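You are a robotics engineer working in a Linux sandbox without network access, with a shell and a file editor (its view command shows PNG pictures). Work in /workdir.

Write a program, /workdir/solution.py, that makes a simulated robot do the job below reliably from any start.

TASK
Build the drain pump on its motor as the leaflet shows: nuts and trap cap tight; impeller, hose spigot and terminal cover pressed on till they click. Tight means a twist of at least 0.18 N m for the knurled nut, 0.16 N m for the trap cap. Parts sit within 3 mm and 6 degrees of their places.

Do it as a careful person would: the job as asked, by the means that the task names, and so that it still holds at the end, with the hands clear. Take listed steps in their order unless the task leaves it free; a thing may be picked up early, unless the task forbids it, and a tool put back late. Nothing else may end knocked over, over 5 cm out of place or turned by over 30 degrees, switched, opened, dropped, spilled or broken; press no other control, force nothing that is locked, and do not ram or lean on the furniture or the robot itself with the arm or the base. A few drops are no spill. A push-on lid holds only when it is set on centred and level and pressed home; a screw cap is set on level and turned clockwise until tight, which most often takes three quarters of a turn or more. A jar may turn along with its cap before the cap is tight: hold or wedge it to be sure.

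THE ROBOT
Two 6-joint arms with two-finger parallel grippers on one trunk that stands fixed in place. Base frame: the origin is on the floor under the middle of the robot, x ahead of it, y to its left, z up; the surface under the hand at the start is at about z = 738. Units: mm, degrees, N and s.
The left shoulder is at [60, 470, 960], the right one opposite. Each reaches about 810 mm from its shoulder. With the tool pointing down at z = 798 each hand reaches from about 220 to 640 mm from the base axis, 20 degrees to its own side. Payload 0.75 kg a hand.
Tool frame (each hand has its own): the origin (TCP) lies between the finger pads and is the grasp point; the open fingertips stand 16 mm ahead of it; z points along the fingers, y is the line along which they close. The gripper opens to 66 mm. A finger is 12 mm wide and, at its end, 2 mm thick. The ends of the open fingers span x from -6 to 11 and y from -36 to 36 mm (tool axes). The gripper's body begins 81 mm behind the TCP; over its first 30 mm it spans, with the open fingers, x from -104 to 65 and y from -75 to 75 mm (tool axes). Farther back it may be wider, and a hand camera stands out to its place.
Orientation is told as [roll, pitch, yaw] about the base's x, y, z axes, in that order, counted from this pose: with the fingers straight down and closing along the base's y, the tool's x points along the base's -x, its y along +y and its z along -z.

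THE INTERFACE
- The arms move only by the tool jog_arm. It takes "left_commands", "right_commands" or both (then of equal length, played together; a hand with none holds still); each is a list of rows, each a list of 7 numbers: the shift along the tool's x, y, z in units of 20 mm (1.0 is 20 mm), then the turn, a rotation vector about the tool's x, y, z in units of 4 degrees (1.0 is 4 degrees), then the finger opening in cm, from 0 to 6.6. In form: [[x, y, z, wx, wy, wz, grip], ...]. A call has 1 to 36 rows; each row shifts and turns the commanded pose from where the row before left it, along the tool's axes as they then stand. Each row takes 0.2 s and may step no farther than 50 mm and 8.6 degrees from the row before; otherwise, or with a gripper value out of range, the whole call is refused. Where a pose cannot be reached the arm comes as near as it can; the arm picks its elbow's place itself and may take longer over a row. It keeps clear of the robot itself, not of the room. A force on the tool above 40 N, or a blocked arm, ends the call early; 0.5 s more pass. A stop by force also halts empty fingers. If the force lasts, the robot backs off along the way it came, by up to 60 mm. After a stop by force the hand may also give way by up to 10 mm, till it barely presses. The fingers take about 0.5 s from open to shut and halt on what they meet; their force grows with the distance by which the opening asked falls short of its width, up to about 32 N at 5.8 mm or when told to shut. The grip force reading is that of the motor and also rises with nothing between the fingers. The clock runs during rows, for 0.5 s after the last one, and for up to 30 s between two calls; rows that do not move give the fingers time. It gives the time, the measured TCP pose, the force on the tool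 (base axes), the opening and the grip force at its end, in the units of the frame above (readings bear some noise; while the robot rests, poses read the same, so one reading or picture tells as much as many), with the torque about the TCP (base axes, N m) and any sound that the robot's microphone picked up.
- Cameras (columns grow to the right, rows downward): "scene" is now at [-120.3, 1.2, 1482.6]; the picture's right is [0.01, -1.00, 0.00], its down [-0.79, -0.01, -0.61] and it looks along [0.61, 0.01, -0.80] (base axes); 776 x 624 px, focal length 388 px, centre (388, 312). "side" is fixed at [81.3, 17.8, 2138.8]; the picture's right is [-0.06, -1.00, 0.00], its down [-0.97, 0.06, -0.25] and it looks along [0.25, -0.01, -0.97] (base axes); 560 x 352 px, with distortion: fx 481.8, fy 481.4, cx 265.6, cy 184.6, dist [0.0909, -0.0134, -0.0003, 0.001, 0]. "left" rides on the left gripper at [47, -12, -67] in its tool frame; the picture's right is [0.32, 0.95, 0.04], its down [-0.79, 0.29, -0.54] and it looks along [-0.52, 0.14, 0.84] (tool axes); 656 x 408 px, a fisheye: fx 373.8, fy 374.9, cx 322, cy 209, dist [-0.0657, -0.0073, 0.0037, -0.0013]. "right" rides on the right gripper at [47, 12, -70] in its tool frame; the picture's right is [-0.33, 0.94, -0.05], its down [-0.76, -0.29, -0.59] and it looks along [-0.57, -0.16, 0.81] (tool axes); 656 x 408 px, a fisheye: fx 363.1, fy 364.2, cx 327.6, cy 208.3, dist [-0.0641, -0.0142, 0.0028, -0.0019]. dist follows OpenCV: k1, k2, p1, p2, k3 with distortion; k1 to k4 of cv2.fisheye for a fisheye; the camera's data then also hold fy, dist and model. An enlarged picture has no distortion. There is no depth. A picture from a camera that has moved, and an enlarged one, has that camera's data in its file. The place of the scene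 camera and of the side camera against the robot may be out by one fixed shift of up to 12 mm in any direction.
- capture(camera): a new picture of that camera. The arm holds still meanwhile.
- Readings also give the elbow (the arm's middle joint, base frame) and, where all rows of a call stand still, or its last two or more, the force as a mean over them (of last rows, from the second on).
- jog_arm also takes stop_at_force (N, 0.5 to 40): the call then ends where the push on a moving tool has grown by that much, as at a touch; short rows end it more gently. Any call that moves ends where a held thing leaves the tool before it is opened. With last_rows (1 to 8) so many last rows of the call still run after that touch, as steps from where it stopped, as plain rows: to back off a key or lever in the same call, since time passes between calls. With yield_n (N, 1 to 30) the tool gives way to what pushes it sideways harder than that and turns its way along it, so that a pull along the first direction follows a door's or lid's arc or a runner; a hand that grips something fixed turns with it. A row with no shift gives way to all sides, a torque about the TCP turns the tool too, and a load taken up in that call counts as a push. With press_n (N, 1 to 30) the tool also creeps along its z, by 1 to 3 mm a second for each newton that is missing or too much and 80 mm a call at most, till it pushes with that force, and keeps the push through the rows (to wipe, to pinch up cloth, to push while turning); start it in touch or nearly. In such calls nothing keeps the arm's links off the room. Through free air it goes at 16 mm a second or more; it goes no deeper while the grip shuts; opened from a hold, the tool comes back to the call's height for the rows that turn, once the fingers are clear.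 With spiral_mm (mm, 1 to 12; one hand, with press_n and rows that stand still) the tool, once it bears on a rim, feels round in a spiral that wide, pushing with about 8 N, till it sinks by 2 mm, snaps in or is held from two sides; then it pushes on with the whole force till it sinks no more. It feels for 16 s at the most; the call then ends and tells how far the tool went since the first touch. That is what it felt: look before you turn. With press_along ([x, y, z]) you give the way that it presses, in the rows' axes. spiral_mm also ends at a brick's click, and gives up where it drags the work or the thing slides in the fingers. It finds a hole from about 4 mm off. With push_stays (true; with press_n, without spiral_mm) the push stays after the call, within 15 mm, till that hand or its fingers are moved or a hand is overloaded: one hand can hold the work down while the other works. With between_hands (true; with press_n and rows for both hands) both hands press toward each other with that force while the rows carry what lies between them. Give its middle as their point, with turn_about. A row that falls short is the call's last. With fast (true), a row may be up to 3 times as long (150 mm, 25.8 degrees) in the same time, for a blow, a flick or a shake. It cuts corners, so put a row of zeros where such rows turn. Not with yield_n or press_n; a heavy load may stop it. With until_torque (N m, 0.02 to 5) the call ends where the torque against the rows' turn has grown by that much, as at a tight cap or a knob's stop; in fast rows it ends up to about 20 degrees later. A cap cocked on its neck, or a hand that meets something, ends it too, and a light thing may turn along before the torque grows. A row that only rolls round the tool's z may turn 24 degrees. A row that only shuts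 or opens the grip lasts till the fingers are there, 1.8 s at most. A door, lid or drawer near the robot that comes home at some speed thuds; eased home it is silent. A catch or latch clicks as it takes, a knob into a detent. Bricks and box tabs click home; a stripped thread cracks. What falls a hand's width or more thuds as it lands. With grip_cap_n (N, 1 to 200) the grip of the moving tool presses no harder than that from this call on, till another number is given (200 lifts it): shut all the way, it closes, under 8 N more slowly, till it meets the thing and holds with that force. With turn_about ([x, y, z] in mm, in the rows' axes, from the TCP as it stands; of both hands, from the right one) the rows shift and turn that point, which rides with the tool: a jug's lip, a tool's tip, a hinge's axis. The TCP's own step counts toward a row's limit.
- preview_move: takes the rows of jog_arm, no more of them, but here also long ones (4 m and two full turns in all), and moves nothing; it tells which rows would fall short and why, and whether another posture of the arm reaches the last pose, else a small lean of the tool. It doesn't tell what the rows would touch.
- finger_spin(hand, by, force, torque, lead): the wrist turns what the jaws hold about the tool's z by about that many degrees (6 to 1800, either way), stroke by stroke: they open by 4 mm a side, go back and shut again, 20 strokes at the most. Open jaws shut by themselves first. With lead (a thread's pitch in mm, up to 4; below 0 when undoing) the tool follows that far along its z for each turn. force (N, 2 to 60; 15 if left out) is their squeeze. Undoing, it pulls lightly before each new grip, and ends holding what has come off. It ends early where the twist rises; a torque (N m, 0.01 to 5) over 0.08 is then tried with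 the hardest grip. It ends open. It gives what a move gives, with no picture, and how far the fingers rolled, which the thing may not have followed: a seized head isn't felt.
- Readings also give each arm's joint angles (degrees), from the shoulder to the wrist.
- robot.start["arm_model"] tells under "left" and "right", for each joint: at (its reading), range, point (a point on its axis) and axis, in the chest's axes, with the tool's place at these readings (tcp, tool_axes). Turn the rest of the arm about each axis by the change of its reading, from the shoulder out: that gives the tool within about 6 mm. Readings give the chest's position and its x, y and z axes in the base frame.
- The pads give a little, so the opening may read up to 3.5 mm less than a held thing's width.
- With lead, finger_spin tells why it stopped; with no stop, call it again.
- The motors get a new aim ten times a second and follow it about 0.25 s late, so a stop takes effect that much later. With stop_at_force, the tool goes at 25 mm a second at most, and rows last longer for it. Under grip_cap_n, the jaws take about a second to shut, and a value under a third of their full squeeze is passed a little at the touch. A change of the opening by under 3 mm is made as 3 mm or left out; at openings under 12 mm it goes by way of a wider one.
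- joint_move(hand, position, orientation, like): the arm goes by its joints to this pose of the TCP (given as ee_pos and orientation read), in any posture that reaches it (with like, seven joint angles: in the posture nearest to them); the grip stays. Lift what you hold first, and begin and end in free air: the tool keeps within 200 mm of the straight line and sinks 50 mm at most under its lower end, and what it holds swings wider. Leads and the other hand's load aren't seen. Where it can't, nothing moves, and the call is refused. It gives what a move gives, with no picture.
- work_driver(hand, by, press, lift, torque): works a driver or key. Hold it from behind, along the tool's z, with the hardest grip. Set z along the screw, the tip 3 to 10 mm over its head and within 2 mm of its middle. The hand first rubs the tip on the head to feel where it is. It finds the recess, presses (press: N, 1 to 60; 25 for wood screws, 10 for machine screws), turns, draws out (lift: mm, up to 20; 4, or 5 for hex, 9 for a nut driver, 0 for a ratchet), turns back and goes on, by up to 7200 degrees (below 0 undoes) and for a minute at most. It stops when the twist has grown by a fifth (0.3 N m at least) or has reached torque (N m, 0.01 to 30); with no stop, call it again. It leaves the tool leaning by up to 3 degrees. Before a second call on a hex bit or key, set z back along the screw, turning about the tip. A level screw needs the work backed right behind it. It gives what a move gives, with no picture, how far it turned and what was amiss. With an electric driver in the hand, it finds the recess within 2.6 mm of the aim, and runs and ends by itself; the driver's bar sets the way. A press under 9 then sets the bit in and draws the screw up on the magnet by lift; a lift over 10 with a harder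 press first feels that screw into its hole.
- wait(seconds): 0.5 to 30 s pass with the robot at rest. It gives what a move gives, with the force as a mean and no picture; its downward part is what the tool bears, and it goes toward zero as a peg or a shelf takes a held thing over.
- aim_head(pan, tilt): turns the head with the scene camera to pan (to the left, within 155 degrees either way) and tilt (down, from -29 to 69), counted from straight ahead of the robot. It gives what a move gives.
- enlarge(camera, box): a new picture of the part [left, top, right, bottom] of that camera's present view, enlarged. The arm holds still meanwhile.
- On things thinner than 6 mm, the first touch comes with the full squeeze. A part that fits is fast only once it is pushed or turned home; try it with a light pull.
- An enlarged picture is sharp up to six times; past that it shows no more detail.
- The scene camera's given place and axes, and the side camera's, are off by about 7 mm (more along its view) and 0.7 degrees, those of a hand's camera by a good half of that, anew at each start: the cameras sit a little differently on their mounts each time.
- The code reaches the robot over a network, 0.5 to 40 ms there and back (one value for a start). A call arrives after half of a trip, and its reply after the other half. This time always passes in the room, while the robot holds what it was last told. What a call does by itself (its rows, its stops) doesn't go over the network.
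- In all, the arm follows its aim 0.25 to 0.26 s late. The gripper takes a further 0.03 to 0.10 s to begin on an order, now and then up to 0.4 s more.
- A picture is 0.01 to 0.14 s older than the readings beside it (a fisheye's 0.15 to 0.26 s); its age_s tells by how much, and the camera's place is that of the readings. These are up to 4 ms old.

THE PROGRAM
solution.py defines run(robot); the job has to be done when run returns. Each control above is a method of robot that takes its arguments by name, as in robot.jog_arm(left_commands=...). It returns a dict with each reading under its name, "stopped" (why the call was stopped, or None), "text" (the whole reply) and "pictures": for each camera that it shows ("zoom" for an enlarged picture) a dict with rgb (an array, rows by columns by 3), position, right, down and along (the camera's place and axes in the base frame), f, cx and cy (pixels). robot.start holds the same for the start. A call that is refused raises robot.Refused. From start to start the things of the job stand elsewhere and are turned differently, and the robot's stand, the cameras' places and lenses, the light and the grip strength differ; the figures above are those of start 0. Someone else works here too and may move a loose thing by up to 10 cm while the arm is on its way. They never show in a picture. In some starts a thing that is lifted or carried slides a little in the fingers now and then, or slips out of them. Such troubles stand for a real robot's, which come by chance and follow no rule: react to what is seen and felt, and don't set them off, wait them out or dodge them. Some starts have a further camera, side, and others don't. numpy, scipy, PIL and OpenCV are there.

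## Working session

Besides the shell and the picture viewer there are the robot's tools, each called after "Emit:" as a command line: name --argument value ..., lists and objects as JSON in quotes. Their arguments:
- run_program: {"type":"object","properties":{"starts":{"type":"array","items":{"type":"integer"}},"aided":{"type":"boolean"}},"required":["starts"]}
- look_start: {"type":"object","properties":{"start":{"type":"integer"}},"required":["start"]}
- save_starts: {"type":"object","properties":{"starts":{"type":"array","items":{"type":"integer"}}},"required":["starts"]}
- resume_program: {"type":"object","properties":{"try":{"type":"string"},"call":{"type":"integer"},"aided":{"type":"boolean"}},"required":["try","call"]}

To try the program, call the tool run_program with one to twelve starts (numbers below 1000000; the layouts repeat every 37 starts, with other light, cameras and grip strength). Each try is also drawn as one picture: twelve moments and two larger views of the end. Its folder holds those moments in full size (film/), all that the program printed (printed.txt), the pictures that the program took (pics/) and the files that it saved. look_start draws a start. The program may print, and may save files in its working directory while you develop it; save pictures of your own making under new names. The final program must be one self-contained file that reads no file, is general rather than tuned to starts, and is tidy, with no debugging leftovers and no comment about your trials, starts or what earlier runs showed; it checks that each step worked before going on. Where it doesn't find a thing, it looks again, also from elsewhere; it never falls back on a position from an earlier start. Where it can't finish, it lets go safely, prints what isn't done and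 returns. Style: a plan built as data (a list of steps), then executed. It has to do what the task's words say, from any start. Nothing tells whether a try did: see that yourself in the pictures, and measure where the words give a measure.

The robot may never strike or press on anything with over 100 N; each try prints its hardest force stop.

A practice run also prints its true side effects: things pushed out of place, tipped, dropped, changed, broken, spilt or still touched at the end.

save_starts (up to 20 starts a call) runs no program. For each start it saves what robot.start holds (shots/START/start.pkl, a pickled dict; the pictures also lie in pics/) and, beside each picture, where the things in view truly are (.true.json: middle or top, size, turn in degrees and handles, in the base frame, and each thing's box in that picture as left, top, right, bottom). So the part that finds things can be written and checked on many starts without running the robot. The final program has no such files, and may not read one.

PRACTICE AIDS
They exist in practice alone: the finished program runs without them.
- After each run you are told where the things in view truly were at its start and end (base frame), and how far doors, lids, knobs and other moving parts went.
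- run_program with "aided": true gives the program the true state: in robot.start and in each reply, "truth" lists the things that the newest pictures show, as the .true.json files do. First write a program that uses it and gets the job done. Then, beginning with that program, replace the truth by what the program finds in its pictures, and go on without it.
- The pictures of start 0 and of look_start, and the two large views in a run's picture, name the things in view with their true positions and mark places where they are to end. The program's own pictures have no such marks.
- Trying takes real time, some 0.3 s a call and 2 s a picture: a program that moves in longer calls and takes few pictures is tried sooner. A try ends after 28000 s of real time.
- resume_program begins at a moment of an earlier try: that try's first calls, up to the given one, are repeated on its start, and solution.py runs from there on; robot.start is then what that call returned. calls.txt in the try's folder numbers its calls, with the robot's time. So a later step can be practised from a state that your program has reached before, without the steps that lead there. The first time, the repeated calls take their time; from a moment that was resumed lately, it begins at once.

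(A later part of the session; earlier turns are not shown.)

```bash
cd /workdir && ls && wc -l src/*.py && cat src/i_job.py
```

```text
build.py
d2.py
dev.py
devtail.py
dims.py
dims2.py
dry.py
ed.py
exp.py
exp10.py
exp11.py
exp2.py
exp3.py
exp4.py
exp5.py
exp6.py
exp7.py
exp8.py
exp9.py
gl.sh
lay.py
lg.sh
m_.py
mont.py
pics
rng.py
rp.py
runs
s1.py
s2.py
s3.py
s4.py
s5.py
shots
solution.py
src
st.sh
start0
t1.py
t2.py
t3.py
t4.py
t5.py
t6.py
t7.py
t8.py
t9.py
tmp
    94 src/a_geom.py
   224 src/b_vision.py
   107 src/c_parts.py
    39 src/d_kin.py
    71 src/e_est.py
   216 src/f_arm.py
   105 src/g_world.py
   219 src/g_xfind.py
   197 src/h_plan.py
   597 src/i_job.py
  1869 total


# ---------------------------------------------------------------- the job

# Heights are those of the part's foot in the motor's frame. The part is lined up at `hover`, meets its
# mate at `entry`, is lowered by hand to `lowered` and is then brought to its seat by the finish.
# leans: the angles to the part's axis at which the hand may hold it; yaws: the turns about it, where
# not all will do (a finger has to pass between the impeller's blades).
Step = namedtuple("Step", "part mate site hover entry lowered seat leans finish torque pitch yaws", defaults=(None, 0, 0, None))
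PLAN = [
    Step("magnet rotor", "motor", AXIS, 70, 54, 19, 17, (0, 15, 28), None),
    Step("shaft seal", "magnet rotor", AXIS, 92, 72, 56, 50.3, (0, 15), None),
    Step("impeller", "magnet rotor", AXIS, 97, 81, 72.5, 71, (0,), "click"),
    Step("gasket ring", "motor", AXIS, 106, 63, 57.5, 54, (0,), "centre", yaws=(0, 90, 180, 270)),
    Step("housing", "motor", AXIS, 97, 79, 54.3, 54.3, (0, 15, 28, 40, 50), None),
    *[Step("knurled nut", "motor", stud, 133, 115, 108.3, 102.3, (0,), "screw", 0.18, 1.0) for stud in STUDS],
    Step("check valve", "housing", OUTLET, 124, 108, 93.5, 92.3, (0, 15, 28), None),
    Step("hose spigot", "housing", OUTLET, 128, 108, 94, 92.3, (0,), "click"),
    Step("coin strainer", "housing", AXIS, 146, 130, 103.3, 102.3, (0, 15, 28), None),
    Step("trap cap", "housing", AXIS, 150, 130, 124.3, 118.3, (0,), "screw", 0.16, 4.0),
    Step("terminal cover", "motor", TERMINALS, 76, 52, 47, 45.7, (0, 12, 20, -12, -20), "click"),
]
STROKE, TRIES = 160, 7


class Job:
    def __init__(self, robot):
        self.robot, self.belief = robot, Belief()
        self.bench = Bench(self.belief)
        self.arms = [Arm(robot, self.belief, side) for side in ("left", "right")]
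        self.head, self.planner, self.motor = Head(robot, self.belief), Planner(self.bench, self.arms), self.bench.motor
        self.parked, self.ruled_out = set(), []

    # ---- moving about

    def load(self, arm):
        return next((thing for thing in self.bench.things if thing.parent is arm), None)

    def park(self, arm):
        if arm not in self.parked:
            arm.follow(self.planner.way(arm, arm.parking, self.load(arm)))
            self.parked.add(arm)

    def travel(self, arm, target):
        for other in self.arms:
            if other is not arm:
                self.park(other)
        self.parked.discard(arm)
        arm.trim *= 0.4
        arm.follow(self.planner.way(arm, target, self.load(arm)))

    def look_at(self, arm, thing, margin=14):
        model = thing.kind.model
        size = math.hypot(model.radius, model.height / 2) + margin
        return arm.look(thing.middle(), np.clip(math.atan(size / norm(thing.middle() - arm.camera()[:3, 3])) / DEG, 17, 33))

    def calibrate(self, arm):
        """Learns the arm's errors from pictures of its fingers and of the motor."""
        for yaw, back, height, lean in ((0, 110, 210, 10), (-65, 90, 200, 10), (-140, 40, 210, 20), (0, 160, 190, 28), (65, 90, 230, 15), (140, 40, 210, 20)):
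            place = self.motor.pose()[:3, 3]
            out = heading(place - arm.shoulder)
            axes = rot(-toward(out + 90 * DEG) * lean * DEG) @ rot(Z * (out + yaw * DEG)) @ FINGERS_DOWN
            self.travel(arm, arm.raised(pose(place - back * toward(out), axes), place[2] + height))
            if back == 110:
                self.see_fingers(arm)
            self.bench.see(arm, self.look_at(arm, self.motor), self.motor)

    def see_fingers(self, arm):
        view, fingers = arm.look(apply(arm.pose(), PINCH), 33), finger_edges(arm.width)
        view.free[:] = 1
        fit = view.find(fingers, inv(arm.mount()), spread_about(arm.mount(), 4, 0.3))
        log("fingers", fit.support, untwist(arm.mount() @ fit.pose))  # dev
        if fit.support > 0.6:
            self.belief.update(lambda: inv(arm.mount()), arm.keys[2:], fit, 150)

    # ---- looking for things

    def survey(self):
        for arm in self.arms:
            self.park(arm)
        chart = take_stock(self.bench, self.head, self.head.look(), self.ruled_out)
        self.bench.clutter, self.bench.ground = chart.clutter(), chart.ground()

    def look_down(self, place, height=210):
        """Takes stock with the nearer hand's camera from above this place."""
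        arm = min(self.arms, key=lambda arm: norm((place - arm.shoulder)[:2]))
        place = np.r_[place[:2], self.bench.top]
        self.travel(arm, arm.raised(pose(place, rot(Z * heading(place - arm.shoulder)) @ FINGERS_DOWN), place[2] + height))
        arm.grip(arm.WIDE)
        before = {thing: thing.pose()[:3, 3] for thing in self.bench.things}
        take_stock(self.bench, arm, arm.look(place, 33))
        self.ruled_out += [(thing.kind, foot) for thing, foot in before.items() if thing not in self.bench.things]

    def search(self, kinds):
        """Looks over the table with the hand cameras for as long as a thing of these kinds is missing."""
        for place in [(300, 150), (300, -150), (540, -150), (540, 150), (500, 430), (290, 430), (290, -430), (500, -430)]:
            if any(map(self.bench.missing, kinds)):
                self.look_down(np.array([*place, 0]))

    # ---- taking and setting down

    def straddle(self, thing, hold, offset=np.eye(4), where=None):
        """Looks at a thing from just above and lowers the open fingers round it, or round `where()`."""
        arm, kind, grasp = hold.arm, thing.kind, offset @ self.planner.grasp(hold)
        width = self.planner.width(kind, hold)
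        log("take", kind.name, arm.side, hold.lean, hold.yaw, hold.grip[:])  # dev
        above = Z * max(28.0, thing.cloud()[:, 2].max() + 14 - apply(thing.pose() @ grasp, 16 * Z)[2])
        self.travel(arm, arm.raised(shifted(thing.pose() @ grasp, above + 8 * Z), 0))
        arm.grip(width + 30)
        view = self.look_at(arm, thing)
        for play in (1.5, 4):
            thing.loosen((play, play, 0), (0, 0, 1.5 * play))
            if self.bench.see(arm, view, thing):
                break
        else:
            raise Trouble(f"the {kind.name} is not where it was")
        target = (where or thing.pose)() @ grasp
        near = apply(inv(target), self.bench.obstacles(thing))
        gaps = (12,) if kind.model is GASKET else (18, 12)
        arm.opening = next((min(width + gap, arm.WIDE) for gap in gaps if hand_room(near, width + gap) > 4), min(width + 8, arm.WIDE))
        arm.settle(shifted(target, above - 8 * Z), 1.0)
        if norm((arm.pose() - target)[:3, 3] - above + 8 * Z) > 8:
            raise Trouble(f"the hand does not get to the {kind.name}")
        arm.move(target, 6.0)
        log("  at", untwist(inv(target) @ arm.pose())[:3])  # dev
        arm.settle(target, 0.7 if kind.model is GASKET else 2.0)
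        if kind.model is GASKET:
            # The ring's wall rolls away under fingertips that are not right down on the ground.
            arm.press(3)
            arm.relax()
            log("  down", untwist(inv(target) @ arm.pose())[:3])  # dev

    def take(self, thing, hold, offset=np.eye(4)):
        arm, kind, width = hold.arm, thing.kind, self.planner.width(thing.kind, hold)
        self.straddle(thing, hold, offset)
        arm.grip(width - hold.grip.dent * self.bench.scale if hold.grip.dent else 0, kind.squeeze)
        for _ in range(4):
            log("  width", arm.width, width, arm.reply[arm.side + "_finger_force"])  # dev
            if not hold.grip.dent or arm.width < width - 1.1:
                break
            arm.grip(width + 6, kind.squeeze)
            arm.grip(width - hold.grip.dent * self.bench.scale, kind.squeeze)
        if abs(arm.width + hold.grip.dent + 1 - width) > 5:
            raise Trouble(f"the fingers did not close on the {kind.name}")

    def pick(self, thing, hold):
        arm = hold.arm
        self.planner.tried.append(thing.pose() @ self.planner.grasp(hold))
        self.take(thing, hold)
        if thing.loose:
            thing.origin = arm.pose(), thing.pose()
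        held = inv(arm.pose()) @ thing.pose()
        held[1, 3] -= apply(held @ self.planner.grasp(hold), PINCH)[1]
        if hold.grip.dent:
            held = held @ upright((0, 0, 0), hold.yaw * DEG)
        thing.put(arm, arm.pose() @ held, (1.2, 0.5, 1.2), (1.5, 3, 1.5))
        if hold.grip.aside:
            thing.loosen((3, 1.5, 4), 8)
        elif hold.grip.cant or thing.kind.model is COVER and hold.yaw % 90:
            thing.loosen(2, 6)
        arm.holding = arm.width
        if thing.kind.model is GASKET:
            self.try_hold(arm, thing)
        arm.lift(25, 4.0)

    def try_hold(self, arm, thing):
        """Lifts a part just off the table, and puts it down again unless it hangs well."""
        tool, where = thing.origin
        with contextlib.suppress(Trouble):
            arm.lift(18, 4.0)
            self.check_load(arm)
            if tilt(thing.pose()) < 20 and thing.cloud()[:, 2].min() > self.bench.top + 2:
                return
        arm.move(shifted(tool, 6 * Z), 4.0)
        arm.grip(arm.width + 12)
        self.bench.rest(thing, where, 4, 4)
        raise Trouble(f"the {thing.kind.name} does not hang well")

    def check_load(self, arm, view=None):
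        """Measures how the part sits in the fingers."""
        thing = self.load(arm)
        view = view or self.look_at(arm, thing, 8)
        for play in (1, 4):
            thing.loosen(play * np.array([0.8, 0.2, 0.8]), play * np.array([0.5, 2, 0.5]))
            if self.bench.see(arm, view, thing):
                log("  held", (inv(arm.pose()) @ thing.pose())[:3, 3], (inv(arm.pose()) @ thing.pose())[:3, 2] / DEG)  # dev
                return
        raise Trouble(f"the {thing.kind.name} is not in the hand as it was")

    def tool_for(self, arm, goal, near):
        """The tool pose, close to `near`, that brings the held part to the goal."""
        thing = self.load(arm)
        held = inv(arm.pose()) @ thing.pose()
        if thing.kind.model is GASKET:
            # However it hangs, the ring swings level about the fingertips when it is let go.
            level = turned(near @ held, turn_between((near @ held)[:3, 2], goal[:3, 2]), apply(near, 16 * Z))
            return shifted(near, (goal - level)[:3, 3])
        r = (inv(goal) @ near @ held)[:3, :3]
        spin = math.atan2(r[1, 0] - r[0, 1], r[0, 0] + r[1, 1])
        if thing.kind.period:
            spin -= wrap(spin, thing.kind.period * DEG)
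        tool = goal @ upright((0, 0, 0), spin) @ inv(held)
        return tool if arm.joints_for(shifted(tool, 15 * Z)) is not None else shifted(near, (goal - near @ held)[:3, 3])

    def hop(self, thing, remaining, keep_out=None):
        """Moves a part to a better place on the table."""
        pick, goal, place = self.planner.first_hop(thing, remaining, keep_out)
        log("hop", thing.kind.name, thing.middle(), goal[:3, 3], goal[:3, 2], place[1:])  # dev
        arm, near = pick.arm, goal @ self.planner.grasp(place)
        goal = goal @ upright((0, 0, 0), (place.yaw - pick.yaw) * DEG)
        self.pick(thing, pick)
        self.travel(arm, shifted(near, 22 * Z))
        self.check_load(arm)
        target = self.tool_for(arm, goal, near)
        arm.settle(shifted(target, 7 * Z), 1.5)
        arm.move(shifted(target, (2 if thing.kind.model is GASKET else -1.5) * Z), 2.5)
        where = thing.pose()
        where = turned(where, turn_between(where[:3, 2], goal[:3, 2]), thing.middle())
        arm.relax()
        arm.grip(arm.width + 16)
        self.bench.rest(thing, shifted(where, Z * (goal[2, 3] - where[2, 3])), 2.5, 4)
        arm.lift(thing.cloud()[:, 2].max() - arm.pose()[2, 3] + 30)
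        if thing.kind.model is GASKET:
            arm.shake()

    # ---- arranging the bench

    def draw(self, pull):
        """Pulls the motor by its post straight toward the shoulder, the only way in which the arm is stiff."""
        arm, goal = pull.hold.arm, pull.stage
        self.take(self.motor, pull.hold, pull.post)
        foot, start = (self.motor.pose() @ pull.post)[:3, 3], apply(arm.pose(), PINCH)
        way = unit((arm.shoulder - foot) * (1, 1, 0))
        try:
            arm.move(shifted(arm.pose(), way * norm((goal @ pull.post)[:3, 3] - foot)), 5.0, 4 * way)
        except Trouble as trouble:
            print(f"The pull ended early: {trouble}.")
        log("  pulled", apply(arm.pose(), PINCH) - start, (goal @ pull.post)[:3, 3] - foot, arm.reply[arm.side + "_wrist_force"], arm.width, heading(goal[:, 0]) / DEG, heading(self.motor.pose()[:, 0]) / DEG)  # dev
        arm.relax()
        arm.grip(arm.width + 16)
        self.bench.rest(self.motor, shifted(goal, (foot + apply(arm.pose(), PINCH) - start - (goal @ pull.post)[:3, 3]) * (1, 1, 0)), 7, 6)
        arm.lift(75)
        self.survey()
        log("  motor", self.motor.pose()[:3, 3], heading(self.motor.pose()[:, 0]) / DEG)  # dev

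    def bring_near(self, steps):
        """Draws the motor within reach for these steps, after moving aside the parts that lie in its way."""
        sites = [step.site for step in steps]
        for _ in range(12):
            if self.planner.shortfall(self.motor.pose(), sites) <= 0:
                return
            pull = self.planner.pull(sites)
            if pull.in_the_way:
                self.set_aside(min(pull.in_the_way, key=lambda thing: norm(thing.middle() - pull.hold.arm.shoulder)), pull.goal, pull.swept)
            else:
                self.draw(pull)
        raise Trouble("the motor does not come within reach")

    def set_aside(self, thing, motor_pose, swept=()):
        """Moves a part well clear of where the pump is built, if possible within the nearer hand's upright reach."""
        shoulder = min((arm.shoulder for arm in self.arms), key=lambda shoulder: norm(shoulder - motor_pose[:3, 3]))
        ring = [motor_pose[:3, 3] + radius * toward(angle) for radius in (90, 135) for angle in np.arange(0, 6.3, 0.15)]
        self.hop(thing, lambda where: 12 * (norm((where[:3, 3] - shoulder)[:2]) > UPRIGHT_REACH), np.array([*ring, *swept]))

    def make_room(self, steps):
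        """Moves the parts that the growing pump would shield from the hands."""
        pump, shielded = [], []
        for step in steps:
            kind = KINDS[step.part]
            for thing in self.bench.things:
                if thing.kind is kind and thing.loose and pump and norm(thing.middle() - self.motor.middle()) < 230:
< truncated lines 333-346 >
...les(*[thing for thing in self.bench.things if thing.parent is self.bench and thing is not self.motor])
        obstacles = obstacles[(np.hypot(*(obstacles - seat[:3, 3])[:, :2].T) > 34) & (obstacles[:, 2] > seat[2, 3] + kind.pinch.height)]
        return self.planner.holds(kind, seat, grip or kind.pinch, step.leans, obstacles, None if grip else step.yaws)

    def fitted(self, name):
        return next((thing for thing in self.bench.things if thing.kind.name == name and thing.step), None)

    def seat(self, step, height=None):
        """The pose of the part's foot on its way in, in line with its mate."""
        scale, site, mate = self.bench.scale, np.array([*step.site, 0.0]), self.fitted(step.mate)
        if mate:
            site = apply(inv(self.motor.pose()) @ mate.pose(), scale * (site + Z * (step.entry - mate.step.seat))) / scale
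        return self.motor.pose() @ pose(scale * np.r_[site[:2], step.seat if height is None else height])

    def fetch(self, step):
        """Takes a part for this step in a hold that suits its seat. Gives that hold."""
        kind, goals = KINDS[step.part], self.seat_holds(step)
        if not goals:
            raise Trouble(f"the seat of the {kind.name} is out of reach")

        def ways(thing, where):
            picks = self.planner.holds(kind, where, kind.pinch._replace(cant=0), {hold.lean for hold in goals}, self.bench.obstacles(thing))
            return self.planner.matches(picks, goals, kind.period)

        for _ in range(6):
            loose = [thing for thing in self.bench.things if thing.kind is kind and thing.parent is self.bench]
            if not loose:
                raise Trouble(f"no {kind.name} in sight")
            direct = [(*way, thing) for thing in loose for way in ways(thing, thing.pose())]
            if direct:
                _, pick, place, thing = min(direct, key=lambda way: way[0])
                self.pick(thing, pick)
                return place
            thing = min(loose, key=lambda thing: min(norm(thing.middle() - hold.arm.shoulder) for hold in goals))
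            self.hop(thing, lambda where: min([math.inf] + [way[0] for way in ways(thing, where)]))
        raise Trouble(f"the {kind.name} could not be brought within reach")

    # ---- fitting

    def see_pump(self, arm, view):
        housing = self.fitted("housing")
        if housing:
            housing.loosen((0.4, 0.4, 0.1), (0.1, 0.1, 0.4))
        for play in (0.7, 5):
            self.motor.loosen((play, play, 0), (0, 0, 0.6 * play))
            if any([self.bench.see(arm, view, thing) for thing in (housing, self.motor) if thing]):
                return
        raise Trouble("the motor is not where it was")

    def gap(self, step, thing):
        """Where a part's foot is against its seat."""
        return apply(inv(self.seat(step)), thing.pose()[:3, 3])

    def line_up(self, step, hold, height, within):
        """Looks at the held part and at the pump, and brings the part in line at this height."""
        arm = hold.arm
        view = arm.look(self.seat(step, step.entry)[:3, 3], 33)
        self.check_load(arm, view)
        self.see_pump(arm, view)
        target = self.tool_for(arm, self.seat(step, height), self.seat(step) @ self.planner.grasp(hold))
        if arm.pose()[2, 3] > target[2, 3] + 10:
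            arm.move(target, 5.0)
        arm.settle(target, within, (inv(arm.pose()) @ self.load(arm).pose())[:3, 3])

    def lower(self, step, arm):
        """Lowers the held part with a light push; False if it catches on its mate."""
        thing = self.load(arm)
        target = self.tool_for(arm, self.seat(step, step.lowered), arm.pose())
        arm.move(target, 2.0)
        for push in (3, 6, 0):
            short = (apply(arm.pose(), PINCH) - apply(target, PINCH))[2] / self.bench.scale
            log("  lowered", self.gap(step, thing), short)  # dev
            if thing.kind.model is GASKET:
                return short < 8
            if short < 1.5 or not push:
                return short < 0.5 * min(step.entry - step.lowered, 10)
            arm.press(push)

    def insert(self, step, hold):
        arm = hold.arm
        self.travel(arm, arm.raised(self.seat(step, step.hover + 6) @ self.planner.grasp(hold), 0))
        self.line_up(step, hold, step.hover, 1.2)
        arm.sounds = ""
        for _ in range(6):
            self.line_up(step, hold, step.entry + 4, 0.6)
            if self.lower(step, arm):
                return
            arm.relax()
            arm.move(self.tool_for(arm, self.seat(step, step.entry + 8), arm.pose()), 3.0)
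        raise Trouble(f"the {step.part} does not go in")

    def centre(self, step, hold, thing):
        """Holds the ring just over its collar, so that it drops on."""
        self.line_up(step, hold, step.lowered, 0.45)

    def click(self, step, hold, thing):
        """Presses harder and harder until the part is heard to snap."""
        arm = hold.arm
        self.leave(step, thing)
        for push in range(4, 31, 2):
            if "snap" in arm.sounds:
                break
            try:
                arm.press(push)
            except Trouble:
                break
            log("  push", push, apply(inv(self.seat(step)) @ arm.pose(), PINCH), arm.reply[arm.side + "_wrist_force"])  # dev
        if "snap" not in arm.sounds:
            raise Trouble(f"the {step.part} does not click")

    def screw(self, step, hold, thing):
        """Runs the part down stroke by stroke, then turns it in small steps until the wrist feels it tight."""
        thing.put(self.motor, self.seat(step) @ pose(Z * self.gap(step, thing)[2]), (0.6, 0.6, 1.5), (1.5, 1.5, 0.1))
        arm, idle = hold.arm, []
        for stroke in range(12):
            if stroke or arm.aim[5] > 100 * DEG or tilt(arm.pose()) < 174:
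                self.regrip(step, arm, thing)
            arm.press(2)
            free = min(360 * (self.gap(step, thing)[2] - 1.3) / step.pitch, STROKE - arm.aim[5] / DEG)
            if free > 20 and thing.kind.model is NUT:
                arm.roll(free)
                idle.append(arm.torque())
            firm = []
            while arm.aim[5] < (STROKE - 4) * DEG and len(firm) < 14:
                arm.roll(min(3.5 if firm else 14, STROKE - arm.aim[5] / DEG))
                twist_now = arm.torque() - np.median(idle + [0.04, 0.04])
                firm = firm + [twist_now] if twist_now > 0.055 else []
                idle += [] if firm else [arm.torque()]
                if firm: log("  twist", arm.q[5] / DEG, twist_now, apply(inv(self.seat(step)) @ arm.pose(), PINCH))  # dev
                if len(firm) > 1 and np.mean(firm[-2:]) > step.torque + 0.075:
                    return
        raise Trouble(f"the {step.part} does not get tight")

    def regrip(self, step, arm, thing):
        """Opens the fingers, winds the wrist back and takes the part again, in line with its thread."""
        arm.relax()
        arm.grip(arm.width + 8)
        thing.loosen((0.2, 0.2, 1.5 * step.pitch), (0.5, 0.5, 0))
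        for within in (2.5, 1.4):
            view = self.look_at(arm, thing, 45)
            self.see_pump(arm, view)
            if not self.bench.see(arm, view, thing):
                raise Trouble(f"the {step.part} is not on its thread")
            tool = turned(arm.pose(), turn_between(arm.pose()[:3, 2], -Z), apply(arm.pose(), PINCH))
            miss = apply(self.seat(step), Z * (self.gap(step, thing)[2] + thing.kind.pinch.height)) - apply(tool, PINCH)
            log("  regrip", self.gap(step, thing), thing.pose()[:2, 2] / DEG, miss)  # dev
            if norm(miss * (1, 1, 0.55)) > within:
                arm.move(shifted(tool, miss + 3 * Z))
                arm.settle(shifted(tool, miss), 1.0)
            if within > 2:
                arm.roll(-STROKE - arm.aim[5] / DEG)
        arm.grip(0)
        if abs(arm.width + 1 - thing.kind.pinch.width * self.bench.scale) > 3:
            raise Trouble(f"the fingers did not close on the {step.part}")

    def leave(self, step, thing):
        """Notes that the part now rides on the motor, about on its seat."""
        play = 2.5 if thing.kind.pinch.dent else 1.0
        thing.put(self.motor, self.seat(step) @ upright((0, 0, 0), self.spin(thing)), (play, play, 3), 2)

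    def spin(self, thing):
        return heading((inv(self.motor.pose()) @ thing.pose())[:3, 0])

    def let_go(self, step, arm, thing):
        arm.relax()
        arm.grip(arm.width + (5.5 if thing.kind.model is GASKET else 13))
        self.leave(step, thing)
        arm.lift(self.bench.scale * (thing.kind.model.height - thing.kind.pinch.height) + 32 + 25 * (thing.kind.model is GASKET), 5.0)

    def inspect(self, step, arm, thing):
        """Looks at the part from two sides; True if it sits on its seat."""
        seen = []
        for back, yaw in ((0, None), (55, 50 * np.sign(-arm.q[5]))):
            if back:
                out = heading(thing.middle() - arm.shoulder) + yaw * DEG
                self.travel(arm, arm.raised(pose(thing.middle() - back * toward(out), rot(Z * out) @ FINGERS_DOWN), self.crest() + 32))
            arm.grip(arm.WIDE)
            view = self.look_at(arm, thing, 45)
            self.see_pump(arm, view)
            seen.append(self.bench.see(arm, view, thing))
            log("  seated", seen[-1], self.gap(step, thing), tilt(thing.pose()))  # dev
        gap = self.gap(step, thing)
        return any(seen) and norm(gap[:2]) < (1.5 if thing.kind.model is GASKET else 2.7) and abs(gap[2]) < 2.5 and tilt(thing.pose()) < 5.5

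    def crest(self):
        return max(thing.cloud()[:, 2].max() for thing in self.bench.things if self.motor in (thing, thing.parent))

    def mend(self, step, thing):
        """Has another go at a part that is on its mate but not home. Gives the hold."""
        gap, kind = self.gap(step, thing), thing.kind
        holds = self.seat_holds(step, Grip(7.3, 58) if kind.model is GASKET else None)
        hold = min(holds, key=lambda hold: holds[hold] - 9 * bool(kind.pinch.dent) * abs(unit(gap * (1, 1, 0)) @ toward((hold.yaw + 90) * DEG)))
        arm, own = hold.arm, hold._replace(yaw=hold.yaw - (self.spin(thing) - wrap(self.spin(thing), (kind.period or 1) * DEG)) / DEG)
        log("mend", step.part, gap, hold.yaw)  # dev
        arm.sounds = ""
        if kind.model is GASKET:
            self.straddle(thing, own, where=lambda: self.seat(step) @ upright((0, 0, 0), self.spin(thing)))
            arm.grip(self.planner.width(kind, hold) - 3, kind.squeeze)
        elif kind.model is SEAL:
            self.straddle(thing, own._replace(grip=Grip(kind.model.height + 9, 2)))
            arm.press(3)
            arm.press(6)
        elif step.finish:
            self.take(thing, own)
            getattr(self, step.finish)(step, hold, thing)
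        else:
            self.pick(thing, own)
            self.insert(step, hold)
        return hold

    def fit(self, step):
        """Carries out one step, going on with a part that an earlier attempt left on its mate."""
        if not self.seat_holds(step):
            self.bring_near(PLAN[PLAN.index(step):])
        thing = next((thing for thing in self.bench.things if thing.parent is self.motor and not thing.step), None)
        for _ in range(3):
            if thing:
                hold = self.mend(step, thing)
            else:
                self.search([KINDS[step.part]])
                hold = self.fetch(step)
                thing = self.load(hold.arm)
                self.insert(step, hold)
                if step.finish:
                    getattr(self, step.finish)(step, hold, thing)
            self.let_go(step, hold.arm, thing)
            good = self.inspect(step, hold.arm, thing) or step.finish == "click"
            truth_report(self, step)  # dev
            if good:
                thing.step = step
                return
        raise Trouble(f"the {step.part} is not on its seat")

    # ---- getting going, and going on after trouble

    def prepare(self):
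        for arm in self.arms:
            arm.home()
            self.parked.add(arm)
        self.survey()
        for arm in self.arms:
            self.calibrate(arm)
        self.search(KINDS.values())

    def arrange(self):
        self.bring_near(PLAN)
        self.make_room(PLAN)

    def stand_down(self):
        """Puts back what is still held, and parks both hands. Gives the places where they were."""
        places = []
        for arm in [arm for arm in self.arms if arm not in self.parked]:
            places.append(arm.pose()[:3, 3])
            arm.relax()
            thing = self.load(arm)
            if thing and arm.width > arm.holding - 3.5:
                tool, where = thing.origin
                arm.lift(50, 5.0)
                self.travel(arm, shifted(tool, 20 * Z))
                # Rubber cannot be felt in the fingers, so they keep above a ring that may have stayed behind.
                arm.move(shifted(tool, 10 * Z * (thing.kind.model in RUBBER)), 2.5)
                arm.relax()
                self.bench.rest(thing, where, 3, 4)
            elif thing:
                self.bench.things.remove(thing)
            if thing:
                self.bench.fallen.append(thing.kind)
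            if arm.opening < arm.width + 3:
                arm.grip(arm.width + 12)
            arm.lift(50, 6.0)
            if 0 < arm.holding < 5:
                arm.shake()
            self.park(arm)
            arm.home()
        return places

    def attempt(self, action, *arguments):
        """Does something; after trouble it parks, looks where everything is, and tries again."""
        self.planner.tried.clear()
        self.ruled_out.clear()
        for tries_left in range(TRIES, 0, -1):
            try:
                if tries_left < TRIES:
                    places = self.stand_down()
                    self.survey()
                    for place in places:
                        self.look_down(place, 170)
                return action(*arguments)
            except (Trouble, self.robot.Refused) as trouble:
                print(f"Trouble: {trouble}.")
                log("TROUBLE", trouble); truth_moves(self)  # dev
        raise Trouble("too many attempts have failed")

    def work(self, plan):
        """Executes the plan. Gives the steps that are not done."""
        left = list(plan)
        try:
            self.attempt(self.prepare)
            checkpoint(self, "p")  # dev
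            self.attempt(self.arrange)
            while left:
                checkpoint(self, len(plan) - len(left))  # dev
                self.attempt(self.fit, left[0])
                left.pop(0)
        except Trouble as trouble:
            print(f"Giving up: {trouble}.")
        self.stand_down()
        return left


def run(robot):
    left = Job(robot).work(PLAN)
    print("Not fitted: " + ", ".join(step.part for step in left) if left else "The pump is built.")
```

```bash
cd /workdir && sed -n 228,255p src/i_job.py; cat src/f_arm.py
```

```text
    def draw(self, pull):
        """Pulls the motor by its post straight toward the shoulder, the only way in which the arm is stiff."""
        arm, goal = pull.hold.arm, pull.stage
        self.take(self.motor, pull.hold, pull.post)
        foot, start = (self.motor.pose() @ pull.post)[:3, 3], apply(arm.pose(), PINCH)
        way = unit((arm.shoulder - foot) * (1, 1, 0))
        try:
            arm.move(shifted(arm.pose(), way * norm((goal @ pull.post)[:3, 3] - foot)), 5.0, 4 * way)
        except Trouble as trouble:
            print(f"The pull ended early: {trouble}.")
        log("  pulled", apply(arm.pose(), PINCH) - start, (goal @ pull.post)[:3, 3] - foot, arm.reply[arm.side + "_wrist_force"], arm.width, heading(goal[:, 0]) / DEG, heading(self.motor.pose()[:, 0]) / DEG)  # dev
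        arm.relax()
        arm.grip(arm.width + 16)
        self.bench.rest(self.motor, shifted(goal, (foot + apply(arm.pose(), PINCH) - start - (goal @ pull.post)[:3, 3]) * (1, 1, 0)), 7, 6)
        arm.lift(75)
        self.survey()
        log("  motor", self.motor.pose()[:3, 3], heading(self.motor.pose()[:, 0]) / DEG)  # dev

    def bring_near(self, steps):
        """Draws the motor within reach for these steps, after moving aside the parts that lie in its way."""
        sites = [step.site for step in steps]
        for _ in range(12):
            if self.planner.shortfall(self.motor.pose(), sites) <= 0:
                return
            pull = self.planner.pull(sites)
            if pull.in_the_way:
                self.set_aside(min(pull.in_the_way, key=lambda thing: norm(thing.middle() - pull.hold.arm.shoulder)), pull.goal, pull.swept)
            else:


# ---------------------------------------------------------------- one arm

class Trouble(Exception):
    """A move or a check did not come out as it should."""


class Arm:
    """Drives one hand to true poses, allowing for the arm's errors and its joints' friction."""
    # joint zeros, joint gains, sag, link lengths, shoulder shift, shoulder tilt
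    ERRORS = np.r_[np.array([1.5, 1.5, 1.5, 3, 2, 2]) * DEG, [0.007] * 6, [0.6 * DEG] * 2, 1.5, 1.5, 1.5, [3.0] * 3, [0.4 * DEG] * 2]
    SLACK = np.r_[[0.35] * 3, [0.08 * DEG] * 3]
    STIFFNESS = np.array([43.0, 125, 160, 12, 42, 9]) * 1000    # N mm per radian
    FRICTION = np.array([0.13, 1.25, 0.52, 0.12, 0.28, 0.2]) * DEG
    SAG = np.array([0, -1.5, -0.45, 0, 0, 0]) * DEG
    WIDE = 66.0

    def __init__(self, robot, belief, side):
        self.robot, self.belief, self.side = robot, belief, side
        self.sign = 1 if side == "left" else -1
        self.shoulder = np.add(robot.start["chest position"], robot.start["arm_model"][side]["point"][1])
        self.parking = pose((280, 500 * self.sign, 1070), FINGERS_DOWN)
        self.keys = [(side, "errors"), (side, "slack"), (side, "mount")]
        for key, deviation in zip(self.keys, (self.ERRORS, self.SLACK, np.r_[[3.5] * 3, [0.3 * DEG] * 3])):
            belief.reset(key, 0, deviation)
        self.q, self.opening, self.holding, self.sounds, self.trim = None, self.WIDE, 0.0, "", np.zeros((2, 6))
        self.read(robot.start)
        self.aimed(self.q + self.band(self.q).mean(0))
        self.lens = robot.start["pictures"][side]
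        self.bracket = inv(forward(self.q, self.shoulder)) @ View(self.lens).told

    def read(self, reply):
        side = self.side
        axes = Rotation.from_euler("xyz", reply[side + "_orientation"], degrees=True).as_matrix() @ FINGERS_DOWN
        q = inverse(pose(reply[side + "_ee_pos"], axes), self.shoulder)
        joints = np.delete(reply[side + "_joint angles"], 2) * DEG * [-self.sign, 1, 1, -self.sign, 1, -self.sign]
        q = joints if q is None or np.abs(q - joints).max() > 0.5 * DEG else q
        if self.q is not None:
            self.belief.fade(self.keys[1], math.exp(-0.05 - norm(q - self.q) / (25 * DEG)), self.SLACK)
        self.q, self.reply, self.width = q, reply, reply[side + "_width"]
        self.sounds += reply.get("heard") or ""

    def aimed(self, q):
        """Notes the joint angles that the robot is known to aim at."""
        self.aim, self.sent = q, forward(q, self.shoulder)

    def pose(self, q=None):
        """The true pose of the tool at these joint readings."""
        q = self.q if q is None else q
        zeros, gains, sag, longer, shift, tilt = np.split(self.belief[self.keys[0]], [6, 12, 14, 17, 20])
        true = q + zeros + gains * (q - (0, 0.5, 1.2, 0, 1.5, 0))
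        true[1:3] += sag * (self.load(q)[1:3] - 1)
        result = turned(forward(true, self.shoulder + shift, longer), (*tilt, 0), self.shoulder)
        return result @ twist(self.belief[self.keys[1]])

    def zeros(self):
        return self.belief[self.keys[0]][:6]

    def mount(self):
        return self.bracket @ twist(self.belief[self.keys[2]])

    def camera(self):
        return self.pose() @ self.mount()

    def joints_for(self, target):
        """The joint readings that put the tool truly at this pose, or None."""
        aim = shifted(target, -self.belief[self.keys[0]][17:20])
        for _ in range(4):
            q = inverse(aim, self.shoulder)
            if q is None:
                return None
            q = q - self.zeros()
            miss = target @ inv(self.pose(q))
            aim = miss @ aim
            if norm(apply(miss, target[:3, 3]) - target[:3, 3]) < 0.02:
                break
        return q if (q > JOINT_LOW).all() and (q < JOINT_HIGH).all() else None

    def raised(self, tool, height):
        """This pose at no less than that height, drawn in if it would be out of reach."""
        tool = shifted(tool, Z * max(0.0, height - tool[2, 3]))
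        wrist = tool[:3, 3] - HAND_LENGTH * tool[:3, 2] - self.shoulder
        return shifted(tool, -toward(heading(wrist)) * max(0.0, norm(wrist[:2]) - math.sqrt(596 ** 2 - wrist[2] ** 2)))

    @staticmethod
    def load(q):
        """Weight borne by each joint, as a share of that with the arm well out."""
        forearm = math.sin(q[1] + q[2])
        return np.array([1, 0.75 * math.sin(q[1] + 0.2) + 0.46 * forearm, forearm, 1, 1, 1])

    def band(self, q):
        """How far the command leads each joint when it turns down and when it turns up."""
        load = self.load(q)
        return self.trim + self.SAG * load + np.outer((-1, 1), self.FRICTION * (0.42 + 0.58 * load))

    def strain(self, q, force):
        """The joints' deflection under a force at the fingertips."""
        wrench = np.r_[force, np.cross(16 * self.pose(q)[:3, 2], force)]
        return jacobian(q + self.zeros(), self.shoulder).T @ wrench / self.STIFFNESS

    def call(self, rows, **options):
        rows = [[*map(float, row / np.repeat([20, 4], 3)), self.opening / 10] for row in rows]
        self.read(self.robot.jog_arm(**{self.side + "_commands": rows}, **options))
        if self.reply["stopped"]:
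            self.aimed(self.q)
            raise Trouble(f"the {self.side} arm was {self.reply['stopped']}")

    def home(self):
        """Goes to the parking place by its joints, after which the commanded pose is known exactly."""
        self.read(self.robot.joint_move(hand=self.side, position=self.parking[:3, 3].tolist(), orientation=[0, 0, 0]))
        self.aimed(inverse(self.parking, self.shoulder))

    def torque(self):
        """The torque that resists a clockwise roll."""
        return -float(self.reply[self.side + "_torque"] @ forward(self.q, self.shoulder)[:3, 2])

    def grip(self, opening, squeeze=200):
        self.opening = float(np.clip(opening, 0, self.WIDE))
        self.call(np.zeros((2, 6)), grip_cap_n=squeeze)

    def command(self, aims):
        """Sends joint commands as rows. The robot takes rows to 0.1 mm and 0.01 degrees, so each
        row makes up for the rounding of the one before."""
        rows, aims = [], list(aims)
        while aims:
            way, step = aims[0] - self.aim, untwist(inv(self.sent) @ forward(aims[0], self.shoulder))
            count = max(norm(step[:3]) / 46, norm(step[3:]) / (8.2 * DEG), np.abs(way).max() / (12 * DEG))
            if not way[:5].any():
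                step[:5], count = 0, abs(way[5]) / (23 * DEG)
            if count > 1:
                aims[:1] = [self.aim + way * share for share in np.linspace(0, 1, int(count) + 2)[1:]]
                continue
            rows.append(np.r_[step[:3].round(1), (step[3:] / DEG).round(2)])
            self.aim, self.sent = aims.pop(0), self.sent @ twist(rows[-1] * np.repeat([1, DEG], 3))
            if len(rows) == 36 or not aims:
                self.call(rows)
                rows = []

    def roll(self, by):
        """Turns the last joint alone by so many degrees."""
        self.command([self.aim + (0, 0, 0, 0, 0, by * DEG)])

    def shake(self):
        """Rolls to and fro, which sheds rubber that clings to a finger."""
        self.command([self.aim + (0, 0, 0, 0, 0, by * DEG) for by in (16, -16, 16, -16, 16, -16, 0)])

    def follow(self, path, push=None):
        """Leads the joints along a path of readings; push (N) builds up along it."""
        aims, at, lead = [], self.q, np.clip(self.aim - self.q, *self.band(self.q))
        for i, q in enumerate(path):
            low, high = self.band(q)
            moving = np.abs(q - at) > 0.05 * DEG
            lead = np.where(moving, np.where(q > at, high, low), lead)
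            at = np.where(moving, q, at)
            aims.append(q + lead)
            if push is not None:
                strain = self.strain(q, np.broadcast_to(push, (len(path), 3))[i])
                aims[-1] = q + strain + np.where(moving, lead, np.clip(lead + 2 * strain, low, high))
        self.command(aims)

    def line(self, start, target, step=40.0):
        """Joint readings along the straight way between two true poses."""
        shift, turn = target[:3, 3] - start[:3, 3], rotvec(target[:3, :3] @ start[:3, :3].T)
        count = int(max(norm(shift) / step, norm(turn) / (7 * DEG))) + 1
        path = [self.joints_for(pose(start[:3, 3] + share * shift, rot(share * turn) @ start[:3, :3]))
                for share in np.arange(1, count + 1) / count]
        if any(q is None for q in path):
            raise Trouble("the way is out of reach")
        return path

    def move(self, target, step=15.0, push=None):
        self.follow(self.line(self.pose(), target, step), push)

    def lift(self, by, step=10.0):
        self.move(self.raised(self.pose(), self.pose()[2, 3] + by), step)

    def press(self, force):
        self.follow([self.q] * 2, -force * Z)

    def relax(self):
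        """Takes the push out of the joints without moving them."""
        slack = self.q + self.band(self.q).mean(0)
        self.command([(self.aim + slack) / 2, slack])

    def settle(self, target, within, point=PINCH):
        """Backs off upward and comes in again until a point of the tool rests over its place.
        The joints stick and slip, so every approach ends a little differently."""
        back = np.array([-0.35, -0.7, -0.9, 1.0, 1.6, -1.2]) * DEG
        q = self.line(target, target)[0]
        for attempt in range(9):
            miss = apply(self.pose(), point) - apply(target, point)
            if norm(miss * (1, 1, 0.35)) < within * (1 + 0.12 * attempt) and norm(rotvec(inv(target) @ self.pose())) < 1.2 * within * DEG:
                break
            self.follow([q + back * share for share in (1, 1, 0.6, 0.3, 0.1, 0)])
            gap = np.clip(q - self.q, -DEG, DEG)
            self.trim[(back < 0) * 1, range(6)] += gap * np.where(np.abs(gap) > 0.3 * np.abs(back), 0.6, 0.3)
            self.trim = np.clip(self.trim, -0.7 * DEG, 0.7 * DEG)
        log("  settle", attempt, miss, self.trim[(back < 0) * 1, range(6)] / DEG)  # dev

    def look(self, point, half_angle):
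        """An enlarged picture round a point, with the fingers masked out."""
        self.read(self.robot.wait(seconds=0.5))
        x, y, z = apply(inv(self.camera()), point)
        bent = math.atan2(math.hypot(x, y), z) / max(math.hypot(x, y), 1e-6) * self.lens["f"]
        rows, columns = self.lens["rgb"].shape[:2]
        half = half_angle * DEG * self.lens["f"]
        u, v = np.clip(self.lens["cx"] + bent * x, half, columns - half), np.clip(self.lens["cy"] + bent * y, 20, rows - 20)
        box = [int(u - half), int(v - 20), int(u + half), int(v + 20)]
        view = View(self.robot.enlarge(camera=self.side, box=box)["pictures"]["zoom"])
        outlines = [[(8.8, -0.5, 16.6), (-1.9, -0.5, 16.6), (8.8, 3.2, 16.6), (-28, 7, -56), (18, 22, -26), (10, 7, -50), (0, 30, -50)],
                    [(19, 7, -22), (22, 40, -20), (26, 7, -36), (28, 40, -36), (0, 7, -56), (0, 60, -50)]]
        for side, outline in itertools.product((-1, 1), outlines):
            corners = apply(inv(self.mount()), [(x, side * (self.width / 2 + y), z) for x, y, z in outline])
            cv2.fillConvexPoly(view.free, cv2.convexHull(view.project(corners).clip(-9000, 9000).astype(np.int32)), 0)
        return view
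```

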